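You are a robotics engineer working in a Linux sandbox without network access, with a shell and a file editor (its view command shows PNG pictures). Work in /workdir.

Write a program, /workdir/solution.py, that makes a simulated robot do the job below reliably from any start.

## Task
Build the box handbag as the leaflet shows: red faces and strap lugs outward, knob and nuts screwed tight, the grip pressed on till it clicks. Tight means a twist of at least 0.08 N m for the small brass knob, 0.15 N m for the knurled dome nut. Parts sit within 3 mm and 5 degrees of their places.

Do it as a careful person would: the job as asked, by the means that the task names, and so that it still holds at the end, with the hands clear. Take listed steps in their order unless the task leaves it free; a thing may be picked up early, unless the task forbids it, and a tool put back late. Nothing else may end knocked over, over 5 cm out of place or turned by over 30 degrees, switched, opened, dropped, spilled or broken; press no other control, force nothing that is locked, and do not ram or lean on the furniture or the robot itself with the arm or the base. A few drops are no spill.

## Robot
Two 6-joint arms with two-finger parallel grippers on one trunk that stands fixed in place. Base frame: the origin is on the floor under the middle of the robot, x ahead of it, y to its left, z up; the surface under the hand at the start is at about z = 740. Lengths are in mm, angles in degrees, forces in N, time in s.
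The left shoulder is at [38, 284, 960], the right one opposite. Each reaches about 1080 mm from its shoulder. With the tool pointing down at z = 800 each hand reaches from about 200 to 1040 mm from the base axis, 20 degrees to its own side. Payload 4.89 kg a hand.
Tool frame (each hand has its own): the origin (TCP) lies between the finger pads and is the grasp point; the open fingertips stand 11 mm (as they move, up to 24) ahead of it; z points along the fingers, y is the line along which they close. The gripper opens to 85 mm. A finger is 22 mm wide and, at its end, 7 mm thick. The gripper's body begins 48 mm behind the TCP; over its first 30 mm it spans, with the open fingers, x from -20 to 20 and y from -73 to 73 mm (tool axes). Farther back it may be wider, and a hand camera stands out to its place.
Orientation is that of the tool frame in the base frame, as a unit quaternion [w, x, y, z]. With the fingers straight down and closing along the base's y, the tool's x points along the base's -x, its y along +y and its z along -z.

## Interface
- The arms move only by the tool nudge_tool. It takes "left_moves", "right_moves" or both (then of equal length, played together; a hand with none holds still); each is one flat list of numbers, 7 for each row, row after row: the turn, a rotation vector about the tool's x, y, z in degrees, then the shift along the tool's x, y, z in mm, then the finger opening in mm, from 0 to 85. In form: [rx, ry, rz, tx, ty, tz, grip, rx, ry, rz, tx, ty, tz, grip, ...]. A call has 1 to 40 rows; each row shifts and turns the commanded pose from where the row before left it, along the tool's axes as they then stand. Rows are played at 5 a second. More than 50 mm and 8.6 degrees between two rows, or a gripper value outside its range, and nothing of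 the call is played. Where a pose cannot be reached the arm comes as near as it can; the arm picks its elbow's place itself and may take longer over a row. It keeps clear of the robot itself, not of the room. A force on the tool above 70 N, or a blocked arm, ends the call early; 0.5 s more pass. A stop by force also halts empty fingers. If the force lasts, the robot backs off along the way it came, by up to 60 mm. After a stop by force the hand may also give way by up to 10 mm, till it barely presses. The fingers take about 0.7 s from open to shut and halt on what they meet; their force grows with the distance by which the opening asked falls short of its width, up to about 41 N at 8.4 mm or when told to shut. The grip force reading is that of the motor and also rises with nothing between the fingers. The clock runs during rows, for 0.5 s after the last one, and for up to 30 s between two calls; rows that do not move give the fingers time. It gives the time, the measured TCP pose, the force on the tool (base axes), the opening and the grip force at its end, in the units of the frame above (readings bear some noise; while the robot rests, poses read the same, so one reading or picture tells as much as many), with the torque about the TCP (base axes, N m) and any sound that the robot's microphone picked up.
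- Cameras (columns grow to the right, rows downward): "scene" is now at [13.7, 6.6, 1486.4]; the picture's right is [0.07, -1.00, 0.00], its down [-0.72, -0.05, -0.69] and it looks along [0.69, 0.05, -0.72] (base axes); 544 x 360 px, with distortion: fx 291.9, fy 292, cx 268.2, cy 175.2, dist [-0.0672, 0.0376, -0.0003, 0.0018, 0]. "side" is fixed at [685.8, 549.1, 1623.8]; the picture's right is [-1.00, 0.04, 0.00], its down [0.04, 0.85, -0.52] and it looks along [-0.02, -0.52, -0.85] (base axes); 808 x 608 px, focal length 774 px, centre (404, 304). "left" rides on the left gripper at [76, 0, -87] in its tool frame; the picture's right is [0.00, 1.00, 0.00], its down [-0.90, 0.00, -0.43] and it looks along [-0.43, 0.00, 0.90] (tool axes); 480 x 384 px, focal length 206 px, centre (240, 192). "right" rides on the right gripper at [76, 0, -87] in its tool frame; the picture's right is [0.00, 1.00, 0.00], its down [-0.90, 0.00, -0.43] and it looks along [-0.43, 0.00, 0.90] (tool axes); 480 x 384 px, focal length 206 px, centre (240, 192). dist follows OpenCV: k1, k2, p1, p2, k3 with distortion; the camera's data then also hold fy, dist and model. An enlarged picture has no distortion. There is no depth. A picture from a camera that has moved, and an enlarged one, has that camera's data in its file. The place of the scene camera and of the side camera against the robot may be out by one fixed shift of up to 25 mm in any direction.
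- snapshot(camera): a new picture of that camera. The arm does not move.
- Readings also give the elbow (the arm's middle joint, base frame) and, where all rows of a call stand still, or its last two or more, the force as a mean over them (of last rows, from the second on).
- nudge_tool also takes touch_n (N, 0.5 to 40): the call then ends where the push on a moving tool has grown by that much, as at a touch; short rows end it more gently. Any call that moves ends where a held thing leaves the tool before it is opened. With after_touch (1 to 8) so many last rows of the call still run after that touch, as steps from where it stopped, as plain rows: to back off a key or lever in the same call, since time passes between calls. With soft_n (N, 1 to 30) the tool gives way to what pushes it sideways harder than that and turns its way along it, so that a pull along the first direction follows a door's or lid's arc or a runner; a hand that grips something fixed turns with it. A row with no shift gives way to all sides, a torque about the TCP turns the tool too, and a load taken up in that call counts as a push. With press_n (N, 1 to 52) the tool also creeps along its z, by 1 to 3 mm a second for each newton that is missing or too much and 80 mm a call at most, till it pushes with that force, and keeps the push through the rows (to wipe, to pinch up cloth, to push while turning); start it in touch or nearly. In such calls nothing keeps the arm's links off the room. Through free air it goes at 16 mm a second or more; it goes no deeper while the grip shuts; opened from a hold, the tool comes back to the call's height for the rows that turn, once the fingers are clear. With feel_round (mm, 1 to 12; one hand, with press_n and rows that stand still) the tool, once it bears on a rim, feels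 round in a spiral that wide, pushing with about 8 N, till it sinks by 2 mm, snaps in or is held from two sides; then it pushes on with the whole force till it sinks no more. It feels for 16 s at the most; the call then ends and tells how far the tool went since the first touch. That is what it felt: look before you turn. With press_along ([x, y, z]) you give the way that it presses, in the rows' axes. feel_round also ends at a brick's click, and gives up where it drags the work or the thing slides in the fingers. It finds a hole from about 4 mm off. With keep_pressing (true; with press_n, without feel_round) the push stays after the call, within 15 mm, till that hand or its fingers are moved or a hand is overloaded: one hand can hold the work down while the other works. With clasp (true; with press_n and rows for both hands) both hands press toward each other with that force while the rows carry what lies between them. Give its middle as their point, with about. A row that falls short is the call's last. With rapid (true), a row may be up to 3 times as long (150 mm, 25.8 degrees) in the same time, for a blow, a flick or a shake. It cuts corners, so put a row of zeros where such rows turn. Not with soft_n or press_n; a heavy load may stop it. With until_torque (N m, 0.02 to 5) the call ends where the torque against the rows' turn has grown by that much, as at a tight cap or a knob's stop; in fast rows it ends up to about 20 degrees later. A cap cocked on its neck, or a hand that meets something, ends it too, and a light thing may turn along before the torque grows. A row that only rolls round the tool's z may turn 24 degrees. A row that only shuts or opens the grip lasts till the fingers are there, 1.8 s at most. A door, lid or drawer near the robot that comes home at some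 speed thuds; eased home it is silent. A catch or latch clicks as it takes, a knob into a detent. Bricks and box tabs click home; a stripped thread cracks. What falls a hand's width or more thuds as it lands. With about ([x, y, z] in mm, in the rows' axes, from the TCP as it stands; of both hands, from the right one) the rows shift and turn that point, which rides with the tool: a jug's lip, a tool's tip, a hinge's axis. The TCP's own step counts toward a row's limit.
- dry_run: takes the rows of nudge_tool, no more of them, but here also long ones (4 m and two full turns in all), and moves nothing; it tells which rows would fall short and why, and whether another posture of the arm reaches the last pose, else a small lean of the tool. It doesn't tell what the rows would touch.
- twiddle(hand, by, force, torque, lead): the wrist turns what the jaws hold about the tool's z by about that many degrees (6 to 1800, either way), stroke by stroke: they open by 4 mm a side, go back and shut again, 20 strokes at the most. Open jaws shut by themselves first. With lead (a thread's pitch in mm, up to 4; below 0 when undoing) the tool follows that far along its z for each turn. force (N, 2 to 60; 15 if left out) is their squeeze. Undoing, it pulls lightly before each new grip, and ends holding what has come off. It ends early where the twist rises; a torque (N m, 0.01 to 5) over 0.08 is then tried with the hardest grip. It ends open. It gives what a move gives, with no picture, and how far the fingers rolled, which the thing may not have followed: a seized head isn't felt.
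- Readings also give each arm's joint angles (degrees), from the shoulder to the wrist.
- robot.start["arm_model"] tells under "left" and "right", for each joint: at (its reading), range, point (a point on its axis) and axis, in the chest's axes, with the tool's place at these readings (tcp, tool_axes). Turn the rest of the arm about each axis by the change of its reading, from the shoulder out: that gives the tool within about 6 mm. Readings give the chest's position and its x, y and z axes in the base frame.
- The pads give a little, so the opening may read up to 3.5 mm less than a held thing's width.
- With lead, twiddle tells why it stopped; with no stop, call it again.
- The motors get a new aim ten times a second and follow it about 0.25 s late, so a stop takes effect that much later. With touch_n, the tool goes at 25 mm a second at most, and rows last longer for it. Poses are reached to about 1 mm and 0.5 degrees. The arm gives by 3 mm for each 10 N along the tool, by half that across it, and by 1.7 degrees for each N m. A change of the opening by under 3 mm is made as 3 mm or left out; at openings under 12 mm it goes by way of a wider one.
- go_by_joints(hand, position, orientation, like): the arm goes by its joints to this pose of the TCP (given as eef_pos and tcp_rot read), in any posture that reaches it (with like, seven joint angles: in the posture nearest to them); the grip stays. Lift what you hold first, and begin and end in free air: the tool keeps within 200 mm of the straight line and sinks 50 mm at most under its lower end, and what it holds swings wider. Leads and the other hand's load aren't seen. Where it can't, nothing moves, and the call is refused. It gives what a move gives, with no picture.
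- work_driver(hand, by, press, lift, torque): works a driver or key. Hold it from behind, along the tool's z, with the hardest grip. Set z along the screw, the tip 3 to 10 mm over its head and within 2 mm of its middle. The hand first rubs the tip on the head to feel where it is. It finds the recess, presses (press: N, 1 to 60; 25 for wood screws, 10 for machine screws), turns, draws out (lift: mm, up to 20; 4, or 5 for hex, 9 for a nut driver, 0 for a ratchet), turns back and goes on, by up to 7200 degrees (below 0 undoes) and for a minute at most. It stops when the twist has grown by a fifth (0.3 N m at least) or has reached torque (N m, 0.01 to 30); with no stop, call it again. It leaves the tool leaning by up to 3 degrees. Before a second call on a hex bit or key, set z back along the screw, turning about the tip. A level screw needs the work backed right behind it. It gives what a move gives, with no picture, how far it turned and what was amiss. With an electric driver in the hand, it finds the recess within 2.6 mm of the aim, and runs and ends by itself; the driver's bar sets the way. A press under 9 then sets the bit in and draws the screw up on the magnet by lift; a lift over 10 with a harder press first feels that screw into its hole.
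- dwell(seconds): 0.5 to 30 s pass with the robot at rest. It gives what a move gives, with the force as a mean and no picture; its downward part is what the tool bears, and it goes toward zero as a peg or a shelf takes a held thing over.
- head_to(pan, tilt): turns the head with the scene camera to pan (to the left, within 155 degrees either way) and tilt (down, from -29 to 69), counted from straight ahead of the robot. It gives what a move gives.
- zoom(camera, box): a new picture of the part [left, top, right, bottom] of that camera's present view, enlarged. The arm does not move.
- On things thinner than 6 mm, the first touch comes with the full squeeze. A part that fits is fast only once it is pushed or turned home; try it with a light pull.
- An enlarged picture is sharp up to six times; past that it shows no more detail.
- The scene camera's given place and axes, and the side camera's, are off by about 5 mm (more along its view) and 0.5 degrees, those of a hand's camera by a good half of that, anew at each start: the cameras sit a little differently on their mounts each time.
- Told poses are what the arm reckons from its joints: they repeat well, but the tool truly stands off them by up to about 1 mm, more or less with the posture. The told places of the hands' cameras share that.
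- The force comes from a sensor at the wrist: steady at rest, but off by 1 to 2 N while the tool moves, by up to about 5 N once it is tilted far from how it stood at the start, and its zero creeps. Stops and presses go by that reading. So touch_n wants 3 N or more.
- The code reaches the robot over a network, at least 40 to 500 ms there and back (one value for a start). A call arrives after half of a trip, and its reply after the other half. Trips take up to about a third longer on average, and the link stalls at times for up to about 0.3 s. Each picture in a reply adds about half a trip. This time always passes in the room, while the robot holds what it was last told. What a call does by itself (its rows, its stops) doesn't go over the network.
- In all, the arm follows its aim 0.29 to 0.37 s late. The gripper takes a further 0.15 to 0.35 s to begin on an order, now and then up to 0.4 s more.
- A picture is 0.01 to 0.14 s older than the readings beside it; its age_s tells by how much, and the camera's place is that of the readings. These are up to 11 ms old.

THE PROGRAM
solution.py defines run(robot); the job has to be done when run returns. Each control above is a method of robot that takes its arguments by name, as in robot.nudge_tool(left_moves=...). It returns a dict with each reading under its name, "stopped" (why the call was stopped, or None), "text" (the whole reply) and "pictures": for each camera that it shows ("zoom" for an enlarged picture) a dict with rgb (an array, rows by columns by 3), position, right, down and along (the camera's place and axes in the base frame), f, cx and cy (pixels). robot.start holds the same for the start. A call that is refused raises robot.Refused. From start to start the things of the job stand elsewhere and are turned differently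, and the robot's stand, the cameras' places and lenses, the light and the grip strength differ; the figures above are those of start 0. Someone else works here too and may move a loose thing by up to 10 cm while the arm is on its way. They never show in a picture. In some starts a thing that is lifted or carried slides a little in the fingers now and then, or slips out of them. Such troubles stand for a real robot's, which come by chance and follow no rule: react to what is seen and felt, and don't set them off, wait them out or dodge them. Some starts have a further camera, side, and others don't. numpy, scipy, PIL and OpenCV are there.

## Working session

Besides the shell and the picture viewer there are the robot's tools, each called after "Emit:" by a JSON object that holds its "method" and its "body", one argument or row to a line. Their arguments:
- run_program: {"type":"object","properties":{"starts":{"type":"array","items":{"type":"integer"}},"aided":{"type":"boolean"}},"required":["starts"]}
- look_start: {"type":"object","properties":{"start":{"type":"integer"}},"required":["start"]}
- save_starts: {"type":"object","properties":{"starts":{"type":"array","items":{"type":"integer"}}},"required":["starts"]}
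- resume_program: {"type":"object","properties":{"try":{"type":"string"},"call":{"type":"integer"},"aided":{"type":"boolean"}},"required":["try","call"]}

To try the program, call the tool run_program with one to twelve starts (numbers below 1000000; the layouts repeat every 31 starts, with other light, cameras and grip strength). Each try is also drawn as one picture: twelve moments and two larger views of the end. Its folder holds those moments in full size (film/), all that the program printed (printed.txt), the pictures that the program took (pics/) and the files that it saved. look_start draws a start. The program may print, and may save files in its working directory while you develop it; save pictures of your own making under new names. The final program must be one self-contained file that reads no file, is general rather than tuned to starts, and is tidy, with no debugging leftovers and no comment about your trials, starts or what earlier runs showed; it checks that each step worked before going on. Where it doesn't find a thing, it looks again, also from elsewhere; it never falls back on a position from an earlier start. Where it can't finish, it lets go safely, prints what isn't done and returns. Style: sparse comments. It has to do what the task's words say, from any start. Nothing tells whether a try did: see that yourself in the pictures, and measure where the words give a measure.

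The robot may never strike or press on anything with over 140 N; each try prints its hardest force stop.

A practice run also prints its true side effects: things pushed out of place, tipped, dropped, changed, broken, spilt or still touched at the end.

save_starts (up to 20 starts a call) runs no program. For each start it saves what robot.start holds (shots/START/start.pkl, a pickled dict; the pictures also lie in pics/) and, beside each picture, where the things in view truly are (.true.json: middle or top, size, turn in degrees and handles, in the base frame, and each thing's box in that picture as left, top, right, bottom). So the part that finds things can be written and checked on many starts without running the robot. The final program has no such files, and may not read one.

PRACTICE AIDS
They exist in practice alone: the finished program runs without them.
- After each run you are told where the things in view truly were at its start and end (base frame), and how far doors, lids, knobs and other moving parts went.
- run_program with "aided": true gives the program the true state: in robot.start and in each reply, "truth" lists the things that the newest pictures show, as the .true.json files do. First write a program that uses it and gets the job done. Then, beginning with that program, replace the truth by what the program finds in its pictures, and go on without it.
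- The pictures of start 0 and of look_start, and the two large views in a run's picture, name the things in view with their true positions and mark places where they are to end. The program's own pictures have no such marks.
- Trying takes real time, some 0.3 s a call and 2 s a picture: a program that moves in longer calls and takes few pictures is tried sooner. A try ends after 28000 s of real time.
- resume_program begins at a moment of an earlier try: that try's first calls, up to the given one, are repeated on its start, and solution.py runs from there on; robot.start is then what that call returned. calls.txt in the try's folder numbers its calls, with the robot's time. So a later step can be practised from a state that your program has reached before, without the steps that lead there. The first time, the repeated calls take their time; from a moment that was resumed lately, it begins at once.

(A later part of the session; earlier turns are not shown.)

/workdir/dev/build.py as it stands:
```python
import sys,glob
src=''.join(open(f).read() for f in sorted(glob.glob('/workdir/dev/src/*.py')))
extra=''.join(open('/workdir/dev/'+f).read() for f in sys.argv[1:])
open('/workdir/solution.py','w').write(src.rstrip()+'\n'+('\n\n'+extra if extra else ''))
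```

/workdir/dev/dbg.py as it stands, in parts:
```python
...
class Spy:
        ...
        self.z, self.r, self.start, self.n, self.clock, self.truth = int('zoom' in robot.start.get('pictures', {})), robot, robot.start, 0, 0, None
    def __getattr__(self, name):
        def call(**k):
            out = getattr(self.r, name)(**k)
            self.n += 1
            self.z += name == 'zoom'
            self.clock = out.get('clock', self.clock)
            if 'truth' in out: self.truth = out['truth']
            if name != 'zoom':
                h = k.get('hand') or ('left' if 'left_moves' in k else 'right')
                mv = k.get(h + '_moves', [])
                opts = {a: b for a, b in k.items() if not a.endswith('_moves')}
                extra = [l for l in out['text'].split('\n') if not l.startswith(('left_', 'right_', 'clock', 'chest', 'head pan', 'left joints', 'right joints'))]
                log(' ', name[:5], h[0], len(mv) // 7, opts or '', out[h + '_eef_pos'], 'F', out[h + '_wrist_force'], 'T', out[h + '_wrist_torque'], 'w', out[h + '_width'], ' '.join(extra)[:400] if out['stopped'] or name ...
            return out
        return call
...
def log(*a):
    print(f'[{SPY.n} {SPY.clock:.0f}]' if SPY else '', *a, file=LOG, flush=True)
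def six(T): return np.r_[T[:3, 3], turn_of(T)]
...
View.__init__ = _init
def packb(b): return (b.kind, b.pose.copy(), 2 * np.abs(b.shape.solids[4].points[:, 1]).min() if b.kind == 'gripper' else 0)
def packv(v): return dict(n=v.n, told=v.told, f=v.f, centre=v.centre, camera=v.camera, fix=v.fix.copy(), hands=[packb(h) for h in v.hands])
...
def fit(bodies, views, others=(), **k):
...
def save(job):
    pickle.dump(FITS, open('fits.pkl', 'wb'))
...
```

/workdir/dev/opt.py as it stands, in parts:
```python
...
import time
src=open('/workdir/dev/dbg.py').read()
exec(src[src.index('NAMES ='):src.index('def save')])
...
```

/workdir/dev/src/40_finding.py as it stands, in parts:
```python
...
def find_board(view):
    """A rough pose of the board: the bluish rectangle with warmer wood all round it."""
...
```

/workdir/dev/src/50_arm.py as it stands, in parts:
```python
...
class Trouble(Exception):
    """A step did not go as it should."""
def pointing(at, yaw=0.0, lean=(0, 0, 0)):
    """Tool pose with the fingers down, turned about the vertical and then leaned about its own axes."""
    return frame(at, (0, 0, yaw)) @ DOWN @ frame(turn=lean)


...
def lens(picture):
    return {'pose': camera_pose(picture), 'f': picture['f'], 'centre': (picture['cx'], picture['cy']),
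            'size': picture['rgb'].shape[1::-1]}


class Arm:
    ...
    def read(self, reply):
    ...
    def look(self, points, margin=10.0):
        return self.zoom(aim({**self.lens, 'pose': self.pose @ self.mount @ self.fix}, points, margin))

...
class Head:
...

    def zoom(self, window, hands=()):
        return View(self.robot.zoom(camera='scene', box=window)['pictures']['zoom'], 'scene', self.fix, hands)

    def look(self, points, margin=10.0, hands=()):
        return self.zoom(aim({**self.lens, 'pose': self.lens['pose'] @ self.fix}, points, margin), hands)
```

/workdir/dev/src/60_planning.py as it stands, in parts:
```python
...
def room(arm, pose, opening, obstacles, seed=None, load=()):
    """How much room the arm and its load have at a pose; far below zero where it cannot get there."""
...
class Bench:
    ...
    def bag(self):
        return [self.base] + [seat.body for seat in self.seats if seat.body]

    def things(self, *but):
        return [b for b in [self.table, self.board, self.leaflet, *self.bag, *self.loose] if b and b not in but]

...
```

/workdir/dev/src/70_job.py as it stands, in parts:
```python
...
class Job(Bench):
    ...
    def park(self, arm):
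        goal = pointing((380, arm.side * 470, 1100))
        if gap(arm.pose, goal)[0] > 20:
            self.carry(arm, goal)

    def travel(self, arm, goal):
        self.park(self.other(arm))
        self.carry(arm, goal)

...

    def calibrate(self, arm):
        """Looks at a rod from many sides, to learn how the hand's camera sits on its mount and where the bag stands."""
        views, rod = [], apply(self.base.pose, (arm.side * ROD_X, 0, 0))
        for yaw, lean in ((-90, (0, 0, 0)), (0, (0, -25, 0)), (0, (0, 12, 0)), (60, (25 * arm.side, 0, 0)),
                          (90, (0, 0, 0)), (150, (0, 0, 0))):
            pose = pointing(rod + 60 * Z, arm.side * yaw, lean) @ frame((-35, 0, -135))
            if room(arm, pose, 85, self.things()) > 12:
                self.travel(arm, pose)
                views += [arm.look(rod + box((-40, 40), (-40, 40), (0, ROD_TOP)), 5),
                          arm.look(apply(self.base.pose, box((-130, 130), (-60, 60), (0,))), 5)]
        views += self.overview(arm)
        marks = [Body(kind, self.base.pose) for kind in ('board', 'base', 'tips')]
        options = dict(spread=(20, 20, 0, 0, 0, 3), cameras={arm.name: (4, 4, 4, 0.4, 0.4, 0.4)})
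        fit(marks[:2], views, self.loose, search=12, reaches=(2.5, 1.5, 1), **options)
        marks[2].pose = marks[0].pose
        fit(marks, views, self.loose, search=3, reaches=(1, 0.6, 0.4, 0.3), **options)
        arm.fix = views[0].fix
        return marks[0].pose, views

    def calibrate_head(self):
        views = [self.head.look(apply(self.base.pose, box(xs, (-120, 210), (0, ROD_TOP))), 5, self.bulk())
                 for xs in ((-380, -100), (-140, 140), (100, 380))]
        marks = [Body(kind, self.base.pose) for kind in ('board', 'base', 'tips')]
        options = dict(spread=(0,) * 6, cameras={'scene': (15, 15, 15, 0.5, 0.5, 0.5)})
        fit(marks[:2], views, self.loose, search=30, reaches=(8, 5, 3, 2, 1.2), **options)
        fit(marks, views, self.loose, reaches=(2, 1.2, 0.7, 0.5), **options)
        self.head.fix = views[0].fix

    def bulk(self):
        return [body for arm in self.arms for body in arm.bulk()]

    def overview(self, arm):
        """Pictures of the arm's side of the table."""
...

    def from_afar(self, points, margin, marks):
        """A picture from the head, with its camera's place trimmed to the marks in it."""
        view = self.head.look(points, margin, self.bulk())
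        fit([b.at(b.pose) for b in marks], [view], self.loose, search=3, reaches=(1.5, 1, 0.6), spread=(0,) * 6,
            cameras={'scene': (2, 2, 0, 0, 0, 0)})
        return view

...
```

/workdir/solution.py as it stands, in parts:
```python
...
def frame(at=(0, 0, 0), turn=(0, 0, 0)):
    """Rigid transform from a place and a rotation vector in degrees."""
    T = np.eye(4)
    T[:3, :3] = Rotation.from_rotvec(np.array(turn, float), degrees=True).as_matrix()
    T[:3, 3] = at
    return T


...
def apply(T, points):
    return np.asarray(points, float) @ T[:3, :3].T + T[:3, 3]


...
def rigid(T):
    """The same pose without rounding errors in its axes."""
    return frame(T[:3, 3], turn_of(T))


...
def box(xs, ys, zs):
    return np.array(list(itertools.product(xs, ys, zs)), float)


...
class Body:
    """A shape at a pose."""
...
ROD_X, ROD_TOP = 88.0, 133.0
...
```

View /workdir/pics/m.png

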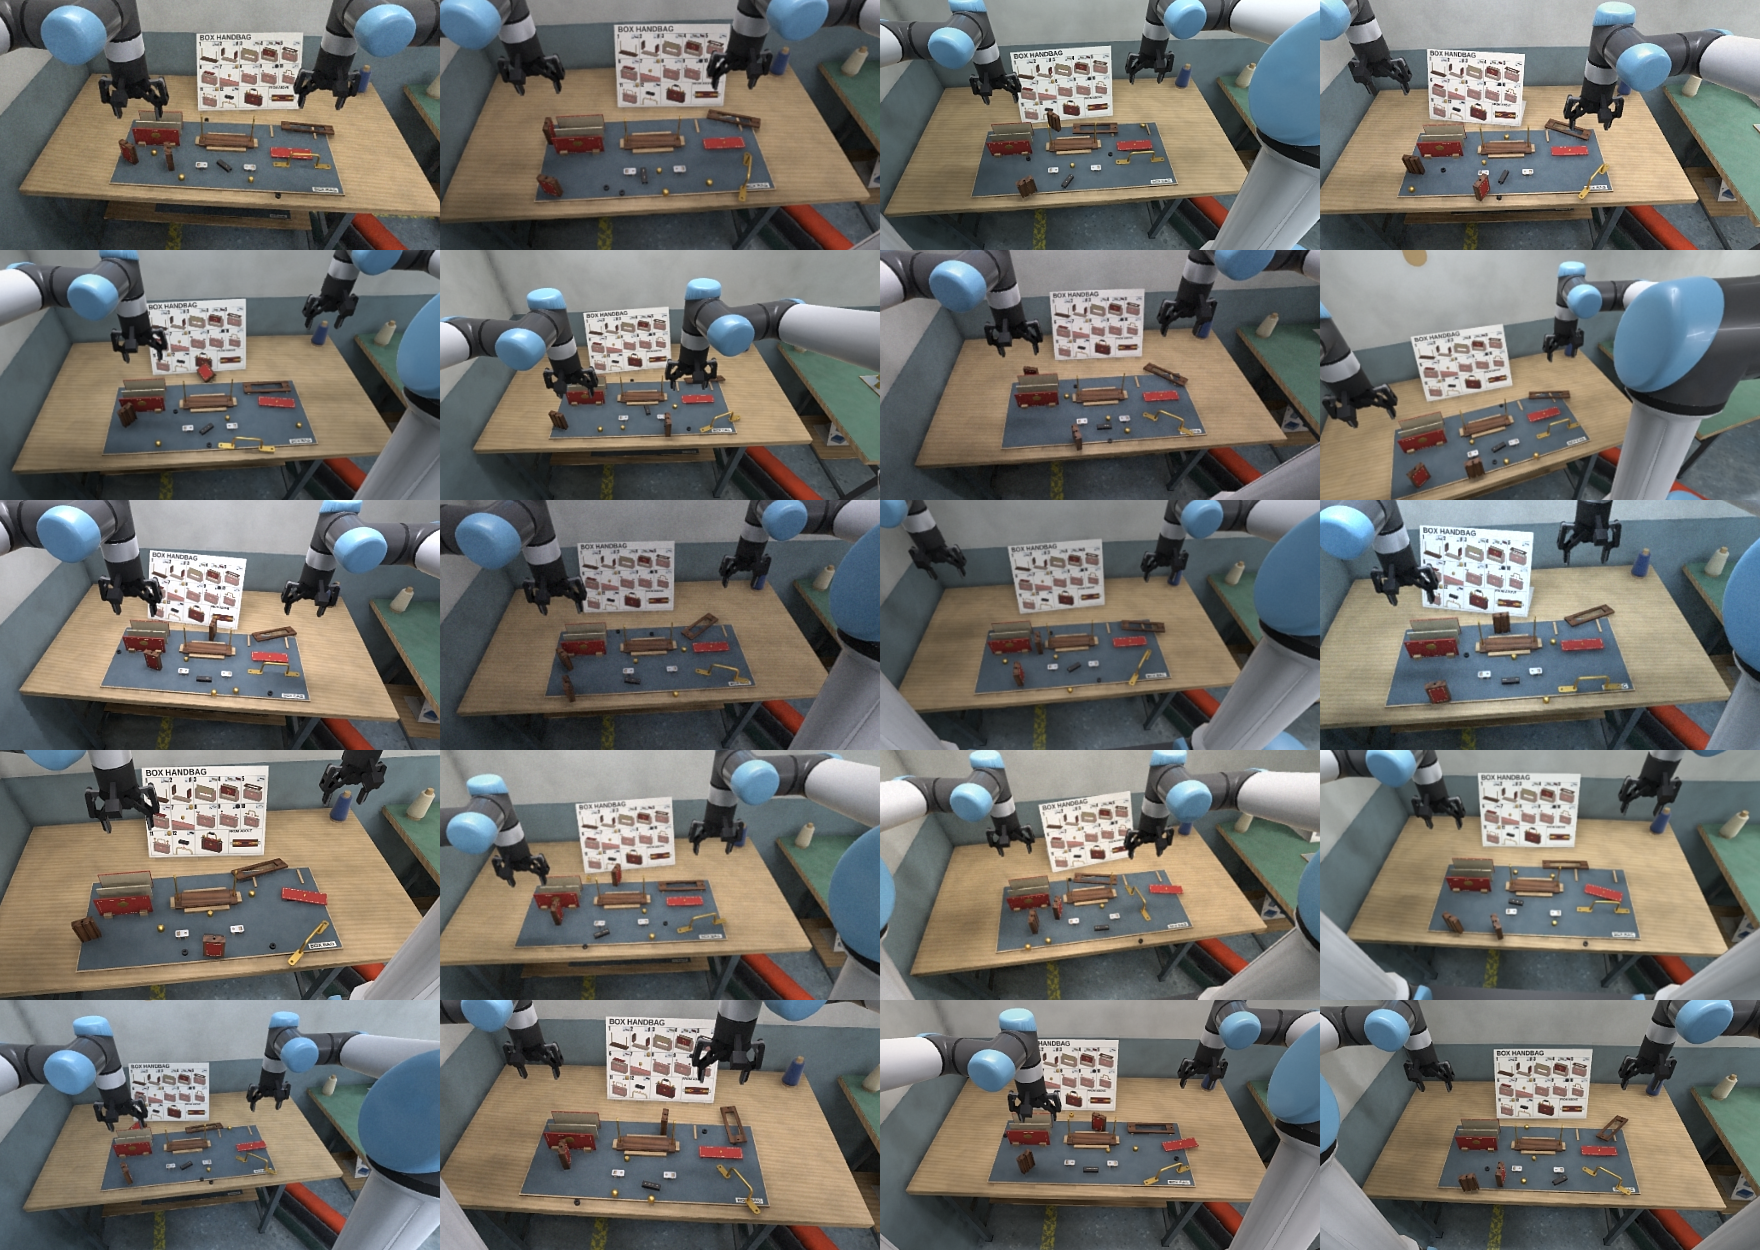

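```bash
cd /workdir; python3 - <<'E'
import re
p='dev/src/70_job.py';s=open(p).read()
a=s.index("    def calibrate(self, arm):");b=s.index("    def calibrate_head(self):")
s=s[:a]+'''    def find_bag(self):
        """Finds the board and the bag's base on it, and learns how the cameras sit on their mounts."""
        for turn in (None, (0, 48), (25, 48), (-25, 48)):
            self.park_both()
            if turn:
                self.head.turn(*turn)
            view = self.head.zoom([0, 0, *self.head.lens['size']], self.bulk())
            if not (guesses := find_board(view)):
                continue
            self.board, self.base = Body('board', guesses[0]), Body('base', guesses[0])
            views = [view for arm in self.arms for view in self.overview(arm)]
            options = dict(search=40, reaches=(10, 6, 4, 3), spread=(30, 30, 0, 0, 0, 3))
            boards = [Body('board', pose) for pose in guesses]
            agree = [fit([board], views, **options) for board in boards]
            if max(agree) > 0.3:
                self.board.pose = self.base.pose = boards[np.argmax(agree)].pose
                self.board.pose = self.base.pose = rigid(sum(self.calibrate(arm, views) for arm in self.arms[::-1]) / 2)
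                self.park_both()
                self.calibrate_head()
                return views
        raise Trouble('the board with the base was not found')

    def calibrate(self, arm, views):
        """Looks at a rod from many sides, to learn how the hand's camera sits on its mount and where the bag stands."""
        views, rod = [v for v in views if v.camera == arm.name], apply(self.base.pose, (arm.side * ROD_X, 0, 0))
        for yaw, lean in ((-90, (0, 0, 0)), (0, (0, -25, 0)), (0, (0, 12, 0)), (60, (25 * arm.side, 0, 0)),
                          (90, (0, 0, 0)), (150, (0, 0, 0))):
            pose = pointing(rod + 60 * Z, arm.side * yaw, lean) @ frame((-35, 0, -135))
            if room(arm, pose, 85, self.things()) > 12:
                self.travel(arm, pose)
                views += [arm.look(rod + box((-40, 40), (-40, 40), (0, ROD_TOP)), 5),
                          arm.look(apply(self.base.pose, box((-130, 130), (-60, 60), (0,))), 5)]
        marks = [Body(kind, self.base.pose) for kind in ('board', 'base', 'tips')]
        options = dict(spread=(20, 20, 0, 0, 0, 3), cameras={arm.name: (4, 4, 4, 0.4, 0.4, 0.4)})
        fit(marks[:2], views, search=12, reaches=(2.5, 1.5, 1), **options)
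        marks[2].pose = marks[0].pose
        fit(marks, views, search=3, reaches=(1, 0.6, 0.4, 0.3), **options)
        arm.fix = views[0].fix
        return marks[0].pose

'''+s[b:]
s=s.replace('''    def travel(self, arm, goal):''','''    def park_both(self):
        for arm in self.arms:
            self.park(arm)

    def travel(self, arm, goal):''')
s=s.replace("fit(marks[:2], views, self.loose, search=30","fit(marks[:2], views, search=30").replace("fit(marks, views, self.loose, reaches=(2, 1.2, 0.7, 0.5)","fit(marks, views, reaches=(2, 1.2, 0.7, 0.5)")
s=s.replace('''    def from_afar(''','''    def head_views(self):
        """Pictures of the table from the head."""
        self.park_both()
        return [self.head.look(apply(self.base.pose, box((x, x + 330), (y, y + 240), (0, 60))), 10, self.bulk())
                for x in (-495, -165, 165) for y in (-230, 10)]

    def from_afar(''')
open(p,'w').write(s)
p='dev/src/60_planning.py';s=open(p).read()
s=s.replace("return [self.base] + [seat.body for seat in self.seats if seat.body]","return [self.base] + [seat.body for seat in self.seats if seat.body]")
open(p,'w').write(s)
p='dev/src/50_arm.py';s=open(p).read()
s=s.replace('''    def zoom(self, window, hands=()):''','''    def turn(self, pan, tilt):
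        self.robot.head_to(pan=pan, tilt=tilt)
        self.lens = lens(self.robot.snapshot(camera='scene')['pictures']['scene'])

    def zoom(self, window, hands=()):''')
open(p,'w').write(s)
E
cat > dev/m2.py <<'E'
def run(robot):
    global SPY
    SPY = robot = Spy(robot)
    job = Job(robot)
    truth = {}
    views = []
    try:
        views = job.find_bag()
        log('fix', [six(a.fix) for a in job.arms], six(job.head.fix), six(job.base.pose))
        views += job.head_views()
        views.append(job.head.zoom([0, 0, *job.head.lens['size']], job.bulk()))
    except Exception as e:
        print(SPY.n, repr(e)); log(traceback.format_exc())
    pickle.dump(dict(views=[packv(v) for v in views], base=job.base.pose, truth=SPY.seen), open('survey.pkl', 'wb'))
    save(job)
E
python3 - <<'E'
p='/workdir/dev/dbg.py';s=open(p).read()
s=s.replace("    def __getattr__(self, name):","        self.seen = {}; self.note(robot.start)\n    def note(self, out):\n        for t in out.get('truth', []): self.seen[t['name'], tuple(np.round(np.array(t['centre']) / 4))] = t\n    def __getattr__(self, name):")
s=s.replace("if 'truth' in out: self.truth = out['truth']","if 'truth' in out: self.truth = out['truth']; self.note(out)")
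s=s.replace("            if name != 'zoom':","            if name not in ('zoom', 'snapshot'):")
s=s.replace("def packb(b): return (b.kind, b.pose.copy(),","def packb(b): return (b.kind, b.pose.copy(),")
open(p,'w').write(s)
E
python3 dev/build.py dbg.py m2.py; python3 -c "import ast;ast.parse(open('/workdir/solution.py').read())"
```

```text
(no output)
```

Emit:
{"method": "run_program", "body": {
  "starts": [3,4,7,9,11,13,16,18],
  "aided": true
}}

```text
start 3: the program ran to its end; ended at 123 s after 82 calls; force stops 0; side effects: none; picture: runs/020_start3/film.png
truly, at the start (base frame, mm): walnut bag end middle [620.0, 383.0, 790.0], turned -11.0 degrees; walnut bag end middle [513.0, 126.0, 790.0], turned -121.0 degrees; badge leather panel middle [695.0, 300.0, 787.0], turned -90.0 degrees; cream divider middle [745.0, 300.0, 783.0], turned -90.0 degrees; pocket leather panel middle [797.0, 300.0, 787.0], turned 90.0 degrees; walnut bag rim middle [828.0, -211.0, 757.0], turned 60.0 degrees; leather bag top middle [700.0, -200.0, 758.0], turned -90.0 degrees; strap lug middle [600.0, 131.0, 759.0], turned 90.0 degrees; black collar middle [622.0, 284.0, 754.0], turned 142.0 degrees; strap lug middle [600.0, -31.0, 759.0], turned -90.0 degrees; black collar middle [497.0, 71.0, 749.0], turned -100.0 degrees; brass bag handle middle [557.0, -271.0, 779.0], turned -42.0 degrees; small brass knob middle [651.0, 133.0, 757.0], turned -54.0 degrees; black leather grip middle [581.0, 57.0, 757.0], turned 158.0 degrees; knurled dome nut middle [535.0, 379.0, 758.0], turned 117.0 degrees; knurled dome nut middle [789.0, 50.0, 758.0], turned 51.0 degrees
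truly, at the end (base frame, mm): walnut bag end middle [620.0, 383.0, 790.0], turned -11.0 degrees; walnut bag end middle [513.0, 126.0, 790.0], turned -121.0 degrees; badge leather panel middle [695.0, 300.0, 787.0], turned -90.0 degrees; cream divider middle [745.0, 300.0, 783.0], turned -90.0 degrees; pocket leather panel middle [797.0, 300.0, 787.0], turned 90.0 degrees; walnut bag rim middle [828.0, -211.0, 757.0], turned 60.0 degrees; leather bag top middle [700.0, -200.0, 758.0], turned -90.0 degrees; strap lug middle [600.0, 131.0, 759.0], turned 90.0 degrees; black collar middle [622.0, 284.0, 754.0], turned 142.0 degrees; strap lug middle [600.0, -31.0, 759.0], turned -90.0 degrees; black collar middle [497.0, 71.0, 749.0], turned -100.0 degrees; brass bag handle middle [557.0, -271.0, 779.0], turned -42.0 degrees; small brass knob middle [651.0, 133.0, 757.0], turned -54.0 degrees; black leather grip middle [581.0, 57.0, 757.0], turned 158.0 degrees; knurled dome nut middle [535.0, 379.0, 758.0], turned 117.0 degrees; knurled dome nut middle [789.0, 50.0, 758.0], turned 51.0 degrees

start 4: the program ran to its end; ended at 134 s after 82 calls; force stops 0; side effects: none; picture: runs/020_start4/film.png
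truly, at the start (base frame, mm): walnut bag end middle [597.0, 250.0, 790.0], turned 48.0 degrees; walnut bag end middle [837.0, -52.0, 766.0], turned 120.0 degrees; badge leather panel middle [645.0, 200.0, 787.0], turned -90.0 degrees; cream divider middle [695.0, 200.0, 783.0], turned -90.0 degrees; pocket leather panel middle [747.0, 200.0, 787.0], turned 90.0 degrees; walnut bag rim middle [740.0, -300.0, 761.0], turned -90.0 degrees; leather bag top middle [656.0, -322.0, 758.0], turned 81.0 degrees; strap lug middle [550.0, 31.0, 759.0], turned 90.0 degrees; black collar middle [635.0, 78.0, 754.0], turned 171.0 degrees; strap lug middle [550.0, -131.0, 759.0], turned -90.0 degrees; black collar middle [477.0, -42.0, 754.0], turned 176.0 degrees; brass bag handle middle [462.0, -171.0, 779.0], turned 82.0 degrees; small brass knob middle [588.0, -118.0, 757.0], turned 110.0 degrees; black leather grip middle [543.0, -37.0, 757.0], turned -52.0 degrees; knurled dome nut middle [491.0, 135.0, 758.0], turned -94.0 degrees; knurled dome nut middle [539.0, -379.0, 758.0], turned -159.0 degrees
truly, at the end (base frame, mm): walnut bag end middle [597.0, 250.0, 790.0], turned 48.0 degrees; walnut bag end middle [837.0, -52.0, 766.0], turned 120.0 degrees; badge leather panel middle [645.0, 200.0, 787.0], turned -90.0 degrees; cream divider middle [695.0, 200.0, 783.0], turned -90.0 degrees; pocket leather panel middle [747.0, 200.0, 787.0], turned 90.0 degrees; walnut bag rim middle [740.0, -300.0, 761.0], turned -90.0 degrees; leather bag top middle [656.0, -322.0, 758.0], turned 81.0 degrees; strap lug middle [550.0, 31.0, 759.0], turned 90.0 degrees; black collar middle [635.0, 78.0, 754.0], turned 171.0 degrees; strap lug middle [550.0, -131.0, 759.0], turned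 -90.0 degrees; black collar middle [477.0, -42.0, 754.0], turned 176.0 degrees; brass bag handle middle [462.0, -171.0, 779.0], turned 82.0 degrees; small brass knob middle [588.0, -118.0, 757.0], turned 110.0 degrees; black leather grip middle [543.0, -37.0, 757.0], turned -52.0 degrees; knurled dome nut middle [491.0, 135.0, 758.0], turned -94.0 degrees; knurled dome nut middle [539.0, -379.0, 758.0], turned -159.0 degrees

start 7: the program ran to its end; ended at 94 s after 79 calls; force stops 0; side effects: none; picture: runs/020_start7/film.png
truly, at the start (base frame, mm): walnut bag end middle [501.0, 169.0, 790.0], turned -144.0 degrees; walnut bag end middle [466.0, -15.0, 790.0], turned 1.0 degrees; badge leather panel middle [645.0, 150.0, 787.0], turned -90.0 degrees; cream divider middle [695.0, 150.0, 783.0], turned -90.0 degrees; pocket leather panel middle [747.0, 150.0, 787.0], turned 90.0 degrees; walnut bag rim middle [759.0, -423.0, 758.0], turned 70.0 degrees; leather bag top middle [650.0, -350.0, 758.0], turned -90.0 degrees; strap lug middle [550.0, -19.0, 759.0], turned 90.0 degrees; black collar middle [769.0, -189.0, 754.0], turned -135.0 degrees; strap lug middle [550.0, -181.0, 759.0], turned -90.0 degrees; black collar middle [491.0, -88.0, 754.0], turned 86.0 degrees; brass bag handle middle [550.0, -375.0, 779.0], turned -88.0 degrees; small brass knob middle [605.0, -25.0, 757.0], turned -102.0 degrees; black leather grip middle [547.0, -119.0, 757.0], turned -73.0 degrees; knurled dome nut middle [476.0, -129.0, 758.0], turned -53.0 degrees; knurled dome nut middle [464.0, -241.0, 758.0], turned -179.0 degrees
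truly, at the end (base frame, mm): walnut bag end middle [501.0, 169.0, 790.0], turned -144.0 degrees; walnut bag end middle [466.0, -15.0, 790.0], turned 1.0 degrees; badge leather panel middle [645.0, 150.0, 787.0], turned -90.0 degrees; cream divider middle [695.0, 150.0, 783.0], turned -90.0 degrees; pocket leather panel middle [747.0, 150.0, 787.0], turned 90.0 degrees; walnut bag rim middle [759.0, -423.0, 758.0], turned 70.0 degrees; leather bag top middle [650.0, -350.0, 758.0], turned -90.0 degrees; strap lug middle [550.0, -19.0, 759.0], turned 90.0 degrees; black collar middle [769.0, -189.0, 754.0], turned -135.0 degrees; strap lug middle [550.0, -181.0, 759.0], turned -90.0 degrees; black collar middle [491.0, -88.0, 754.0], turned 86.0 degrees; brass bag handle middle [550.0, -375.0, 779.0], turned -88.0 degrees; small brass knob middle [605.0, -25.0, 757.0], turned -102.0 degrees; black leather grip middle [547.0, -119.0, 757.0], turned -73.0 degrees; knurled dome nut middle [476.0, -129.0, 758.0], turned -53.0 degrees; knurled dome nut middle [464.0, -241.0, 758.0], turned -179.0 degrees

start 9: the program ran to its end; ended at 100 s after 82 calls; force stops 0; side effects: none; picture: runs/020_start9/film.png
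truly, at the start (base frame, mm): walnut bag end middle [464.0, 231.0, 790.0], turned 104.0 degrees; walnut bag end middle [595.0, 266.0, 790.0], turned -47.0 degrees; badge leather panel middle [645.0, 200.0, 787.0], turned -90.0 degrees; cream divider middle [695.0, 200.0, 783.0], turned -90.0 degrees; pocket leather panel middle [747.0, 200.0, 787.0], turned 90.0 degrees; walnut bag rim middle [775.0, -283.0, 757.0], turned 131.0 degrees; leather bag top middle [650.0, -300.0, 758.0], turned -90.0 degrees; strap lug middle [550.0, 31.0, 759.0], turned 90.0 degrees; black collar middle [765.0, 75.0, 754.0], turned 112.0 degrees; strap lug middle [550.0, -131.0, 759.0], turned -90.0 degrees; black collar middle [742.0, -68.0, 754.0], turned -36.0 degrees; brass bag handle middle [511.0, -312.0, 779.0], turned -108.0 degrees; small brass knob middle [596.0, 3.0, 757.0], turned -133.0 degrees; black leather grip middle [506.0, 17.0, 757.0], turned -102.0 degrees; knurled dome nut middle [448.0, -131.0, 749.0], turned 6.0 degrees; knurled dome nut middle [643.0, -190.0, 758.0], turned 70.0 degrees
truly, at the end (base frame, mm): walnut bag end middle [464.0, 231.0, 790.0], turned 104.0 degrees; walnut bag end middle [595.0, 266.0, 790.0], turned -47.0 degrees; badge leather panel middle [645.0, 200.0, 787.0], turned -90.0 degrees; cream divider middle [695.0, 200.0, 783.0], turned -90.0 degrees; pocket leather panel middle [747.0, 200.0, 787.0], turned 90.0 degrees; walnut bag rim middle [775.0, -283.0, 757.0], turned 131.0 degrees; leather bag top middle [650.0, -300.0, 758.0], turned -90.0 degrees; strap lug middle [550.0, 31.0, 759.0], turned 90.0 degrees; black collar middle [765.0, 75.0, 754.0], turned 112.0 degrees; strap lug middle [550.0, -131.0, 759.0], turned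 -90.0 degrees; black collar middle [742.0, -68.0, 754.0], turned -36.0 degrees; brass bag handle middle [511.0, -312.0, 779.0], turned -108.0 degrees; small brass knob middle [596.0, 3.0, 757.0], turned -133.0 degrees; black leather grip middle [506.0, 17.0, 757.0], turned -102.0 degrees; knurled dome nut middle [448.0, -131.0, 749.0], turned 6.0 degrees; knurled dome nut middle [643.0, -190.0, 758.0], turned 70.0 degrees

start 11: the program ran to its end; ended at 125 s after 82 calls; force stops 0; side effects: none; picture: runs/020_start11/film.png
truly, at the start (base frame, mm): walnut bag end middle [473.0, 209.0, 790.0], turned -171.0 degrees; walnut bag end middle [745.0, 21.0, 790.0], turned 4.0 degrees; badge leather panel middle [645.0, 250.0, 787.0], turned -90.0 degrees; cream divider middle [695.0, 250.0, 783.0], turned -90.0 degrees; pocket leather panel middle [747.0, 250.0, 787.0], turned 90.0 degrees; walnut bag rim middle [802.0, -311.0, 752.0], turned -68.0 degrees; leather bag top middle [650.0, -250.0, 758.0], turned -90.0 degrees; strap lug middle [550.0, 81.0, 759.0], turned 90.0 degrees; black collar middle [815.0, 282.0, 745.0], turned -157.0 degrees; strap lug middle [550.0, -81.0, 759.0], turned -90.0 degrees; black collar middle [639.0, 143.0, 754.0], turned -180.0 degrees; brass bag handle middle [478.0, -242.0, 779.0], turned -91.0 degrees; small brass knob middle [614.0, -15.0, 757.0], turned -32.0 degrees; black leather grip middle [520.0, 0.0, 757.0], turned -90.0 degrees; knurled dome nut middle [449.0, -103.0, 749.0], turned 115.0 degrees; knurled dome nut middle [672.0, -153.0, 758.0], turned -159.0 degrees
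truly, at the end (base frame, mm): walnut bag end middle [473.0, 209.0, 790.0], turned -171.0 degrees; walnut bag end middle [745.0, 21.0, 790.0], turned 4.0 degrees; badge leather panel middle [645.0, 250.0, 787.0], turned -90.0 degrees; cream divider middle [695.0, 250.0, 783.0], turned -90.0 degrees; pocket leather panel middle [747.0, 250.0, 787.0], turned 90.0 degrees; walnut bag rim middle [802.0, -311.0, 752.0], turned -68.0 degrees; leather bag top middle [650.0, -250.0, 758.0], turned -90.0 degrees; strap lug middle [550.0, 81.0, 759.0], turned 90.0 degrees; black collar middle [815.0, 282.0, 745.0], turned -157.0 degrees; strap lug middle [550.0, -81.0, 759.0], turned -90.0 degrees; black collar middle [639.0, 143.0, 754.0], turned -180.0 degrees; brass bag handle middle [478.0, -242.0, 779.0], turned -91.0 degrees; small brass knob middle [614.0, -15.0, 757.0], turned -32.0 degrees; black leather grip middle [520.0, 0.0, 757.0], turned -90.0 degrees; knurled dome nut middle [449.0, -103.0, 749.0], turned 115.0 degrees; knurled dome nut middle [672.0, -153.0, 758.0], turned -159.0 degrees

start 13: the program ran to its end; ended at 109 s after 79 calls; force stops 0; side effects: none; picture: runs/020_start13/film.png
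truly, at the start (base frame, mm): walnut bag end middle [683.0, 287.0, 790.0], turned -92.0 degrees; walnut bag end middle [887.0, 73.0, 790.0], turned -110.0 degrees; badge leather panel middle [745.0, 300.0, 787.0], turned -90.0 degrees; cream divider middle [795.0, 300.0, 783.0], turned -90.0 degrees; pocket leather panel middle [847.0, 300.0, 787.0], turned 90.0 degrees; walnut bag rim middle [840.0, -200.0, 761.0], turned -90.0 degrees; leather bag top middle [750.0, -200.0, 758.0], turned -90.0 degrees; strap lug middle [650.0, 131.0, 759.0], turned 90.0 degrees; black collar middle [642.0, -113.0, 754.0], turned -45.0 degrees; strap lug middle [650.0, -31.0, 759.0], turned -90.0 degrees; black collar middle [554.0, 176.0, 750.0], turned 102.0 degrees; brass bag handle middle [628.0, -249.0, 779.0], turned 103.0 degrees; small brass knob middle [703.0, -37.0, 757.0], turned -154.0 degrees; black leather grip middle [602.0, 120.0, 757.0], turned -67.0 degrees; knurled dome nut middle [920.0, 203.0, 750.0], turned -89.0 degrees; knurled dome nut middle [582.0, -59.0, 758.0], turned -7.0 degrees
truly, at the end (base frame, mm): walnut bag end middle [683.0, 287.0, 790.0], turned -92.0 degrees; walnut bag end middle [887.0, 73.0, 790.0], turned -110.0 degrees; badge leather panel middle [745.0, 300.0, 787.0], turned -90.0 degrees; cream divider middle [795.0, 300.0, 783.0], turned -90.0 degrees; pocket leather panel middle [847.0, 300.0, 787.0], turned 90.0 degrees; walnut bag rim middle [840.0, -200.0, 761.0], turned -90.0 degrees; leather bag top middle [750.0, -200.0, 758.0], turned -90.0 degrees; strap lug middle [650.0, 131.0, 759.0], turned 90.0 degrees; black collar middle [642.0, -113.0, 754.0], turned -45.0 degrees; strap lug middle [650.0, -31.0, 759.0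], turned -90.0 degrees; black collar middle [554.0, 176.0, 750.0], turned 102.0 degrees; brass bag handle middle [628.0, -249.0, 779.0], turned 103.0 degrees; small brass knob middle [703.0, -37.0, 757.0], turned -154.0 degrees; black leather grip middle [602.0, 120.0, 757.0], turned -67.0 degrees; knurled dome nut middle [920.0, 203.0, 750.0], turned -89.0 degrees; knurled dome nut middle [582.0, -59.0, 758.0], turned -7.0 degrees

start 16: the program ran to its end; ended at 131 s after 79 calls; force stops 0; side effects: none; picture: runs/020_start16/film.png
truly, at the start (base frame, mm): walnut bag end middle [950.0, 254.0, 750.0], turned -83.0 degrees; walnut bag end middle [607.0, 262.0, 790.0], turned -70.0 degrees; badge leather panel middle [745.0, 250.0, 787.0], turned -90.0 degrees; cream divider middle [795.0, 250.0, 783.0], turned -90.0 degrees; pocket leather panel middle [847.0, 250.0, 787.0], turned 90.0 degrees; walnut bag rim middle [896.0, -97.0, 752.0], turned -83.0 degrees; leather bag top middle [725.0, -306.0, 758.0], turned 93.0 degrees; strap lug middle [650.0, 81.0, 759.0], turned 90.0 degrees; black collar middle [549.0, -86.0, 745.0], turned 5.0 degrees; strap lug middle [650.0, -81.0, 759.0], turned -90.0 degrees; black collar middle [563.0, -48.0, 754.0], turned 61.0 degrees; brass bag handle middle [612.0, -296.0, 779.0], turned -127.0 degrees; small brass knob middle [607.0, -83.0, 757.0], turned -102.0 degrees; black leather grip middle [644.0, 12.0, 757.0], turned -62.0 degrees; knurled dome nut middle [673.0, 285.0, 758.0], turned -45.0 degrees; knurled dome nut middle [871.0, -228.0, 758.0], turned -155.0 degrees
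truly, at the end (base frame, mm): walnut bag end middle [950.0, 254.0, 750.0], turned -83.0 degrees; walnut bag end middle [607.0, 262.0, 790.0], turned -70.0 degrees; badge leather panel middle [745.0, 250.0, 787.0], turned -90.0 degrees; cream divider middle [795.0, 250.0, 783.0], turned -90.0 degrees; pocket leather panel middle [847.0, 250.0, 787.0], turned 90.0 degrees; walnut bag rim middle [896.0, -97.0, 752.0], turned -83.0 degrees; leather bag top middle [725.0, -306.0, 758.0], turned 93.0 degrees; strap lug middle [650.0, 81.0, 759.0], turned 90.0 degrees; black collar middle [549.0, -86.0, 745.0], turned 5.0 degrees; strap lug middle [650.0, -81.0, 759.0], turned -90.0 degrees; black collar middle [563.0, -48.0, 754.0], turned 61.0 degrees; brass bag handle middle [612.0, -296.0, 779.0], turned -127.0 degrees; small brass knob middle [607.0, -83.0, 757.0], turned -102.0 degrees; black leather grip middle [644.0, 12.0, 757.0], turned -62.0 degrees; knurled dome nut middle [673.0, 285.0, 758.0], turned -45.0 degrees; knurled dome nut middle [871.0, -228.0, 758.0], turned -155.0 degrees

start 18: the program ran to its end; ended at 101 s after 83 calls; force stops 0; side effects: none; picture: runs/020_start18/film.png
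truly, at the start (base frame, mm): walnut bag end middle [526.0, 237.0, 790.0], turned 54.0 degrees; walnut bag end middle [736.0, -29.0, 790.0], turned 152.0 degrees; badge leather panel middle [645.0, 250.0, 787.0], turned -90.0 degrees; cream divider middle [695.0, 250.0, 783.0], turned -90.0 degrees; pocket leather panel middle [747.0, 250.0, 787.0], turned 90.0 degrees; walnut bag rim middle [740.0, -250.0, 761.0], turned -90.0 degrees; leather bag top middle [652.0, -358.0, 758.0], turned -77.0 degrees; strap lug middle [550.0, 81.0, 759.0], turned 90.0 degrees; strap lug middle [550.0, -81.0, 759.0], turned -90.0 degrees; black collar middle [583.0, -331.0, 754.0], turned 128.0 degrees; brass bag handle middle [507.0, -283.0, 779.0], turned -67.0 degrees; small brass knob middle [614.0, -66.0, 757.0], turned 25.0 degrees; black leather grip middle [520.0, 0.0, 757.0], turned -90.0 degrees; knurled dome nut middle [824.0, 93.0, 749.0], turned -17.0 degrees; knurled dome nut middle [626.0, -175.0, 758.0], turned 143.0 degrees; box bag job board middle [625.0, 0.0, 753.0], turned -90.0 degrees
truly, at the end (base frame, mm): walnut bag end middle [526.0, 237.0, 790.0], turned 54.0 degrees; walnut bag end middle [736.0, -29.0, 790.0], turned 152.0 degrees; badge leather panel middle [645.0, 250.0, 787.0], turned -90.0 degrees; cream divider middle [695.0, 250.0, 783.0], turned -90.0 degrees; pocket leather panel middle [747.0, 250.0, 787.0], turned 90.0 degrees; walnut bag rim middle [740.0, -250.0, 761.0], turned -90.0 degrees; leather bag top middle [652.0, -358.0, 758.0], turned -77.0 degrees; strap lug middle [550.0, 81.0, 759.0], turned 90.0 degrees; strap lug middle [550.0, -81.0, 759.0], turned -90.0 degrees; black collar middle [583.0, -331.0, 754.0], turned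 128.0 degrees; brass bag handle middle [507.0, -283.0, 779.0], turned -67.0 degrees; small brass knob middle [614.0, -66.0, 757.0], turned 25.0 degrees; black leather grip middle [520.0, 0.0, 757.0], turned -90.0 degrees; knurled dome nut middle [824.0, 93.0, 749.0], turned -17.0 degrees; knurled dome nut middle [626.0, -175.0, 758.0], turned 143.0 degrees
```

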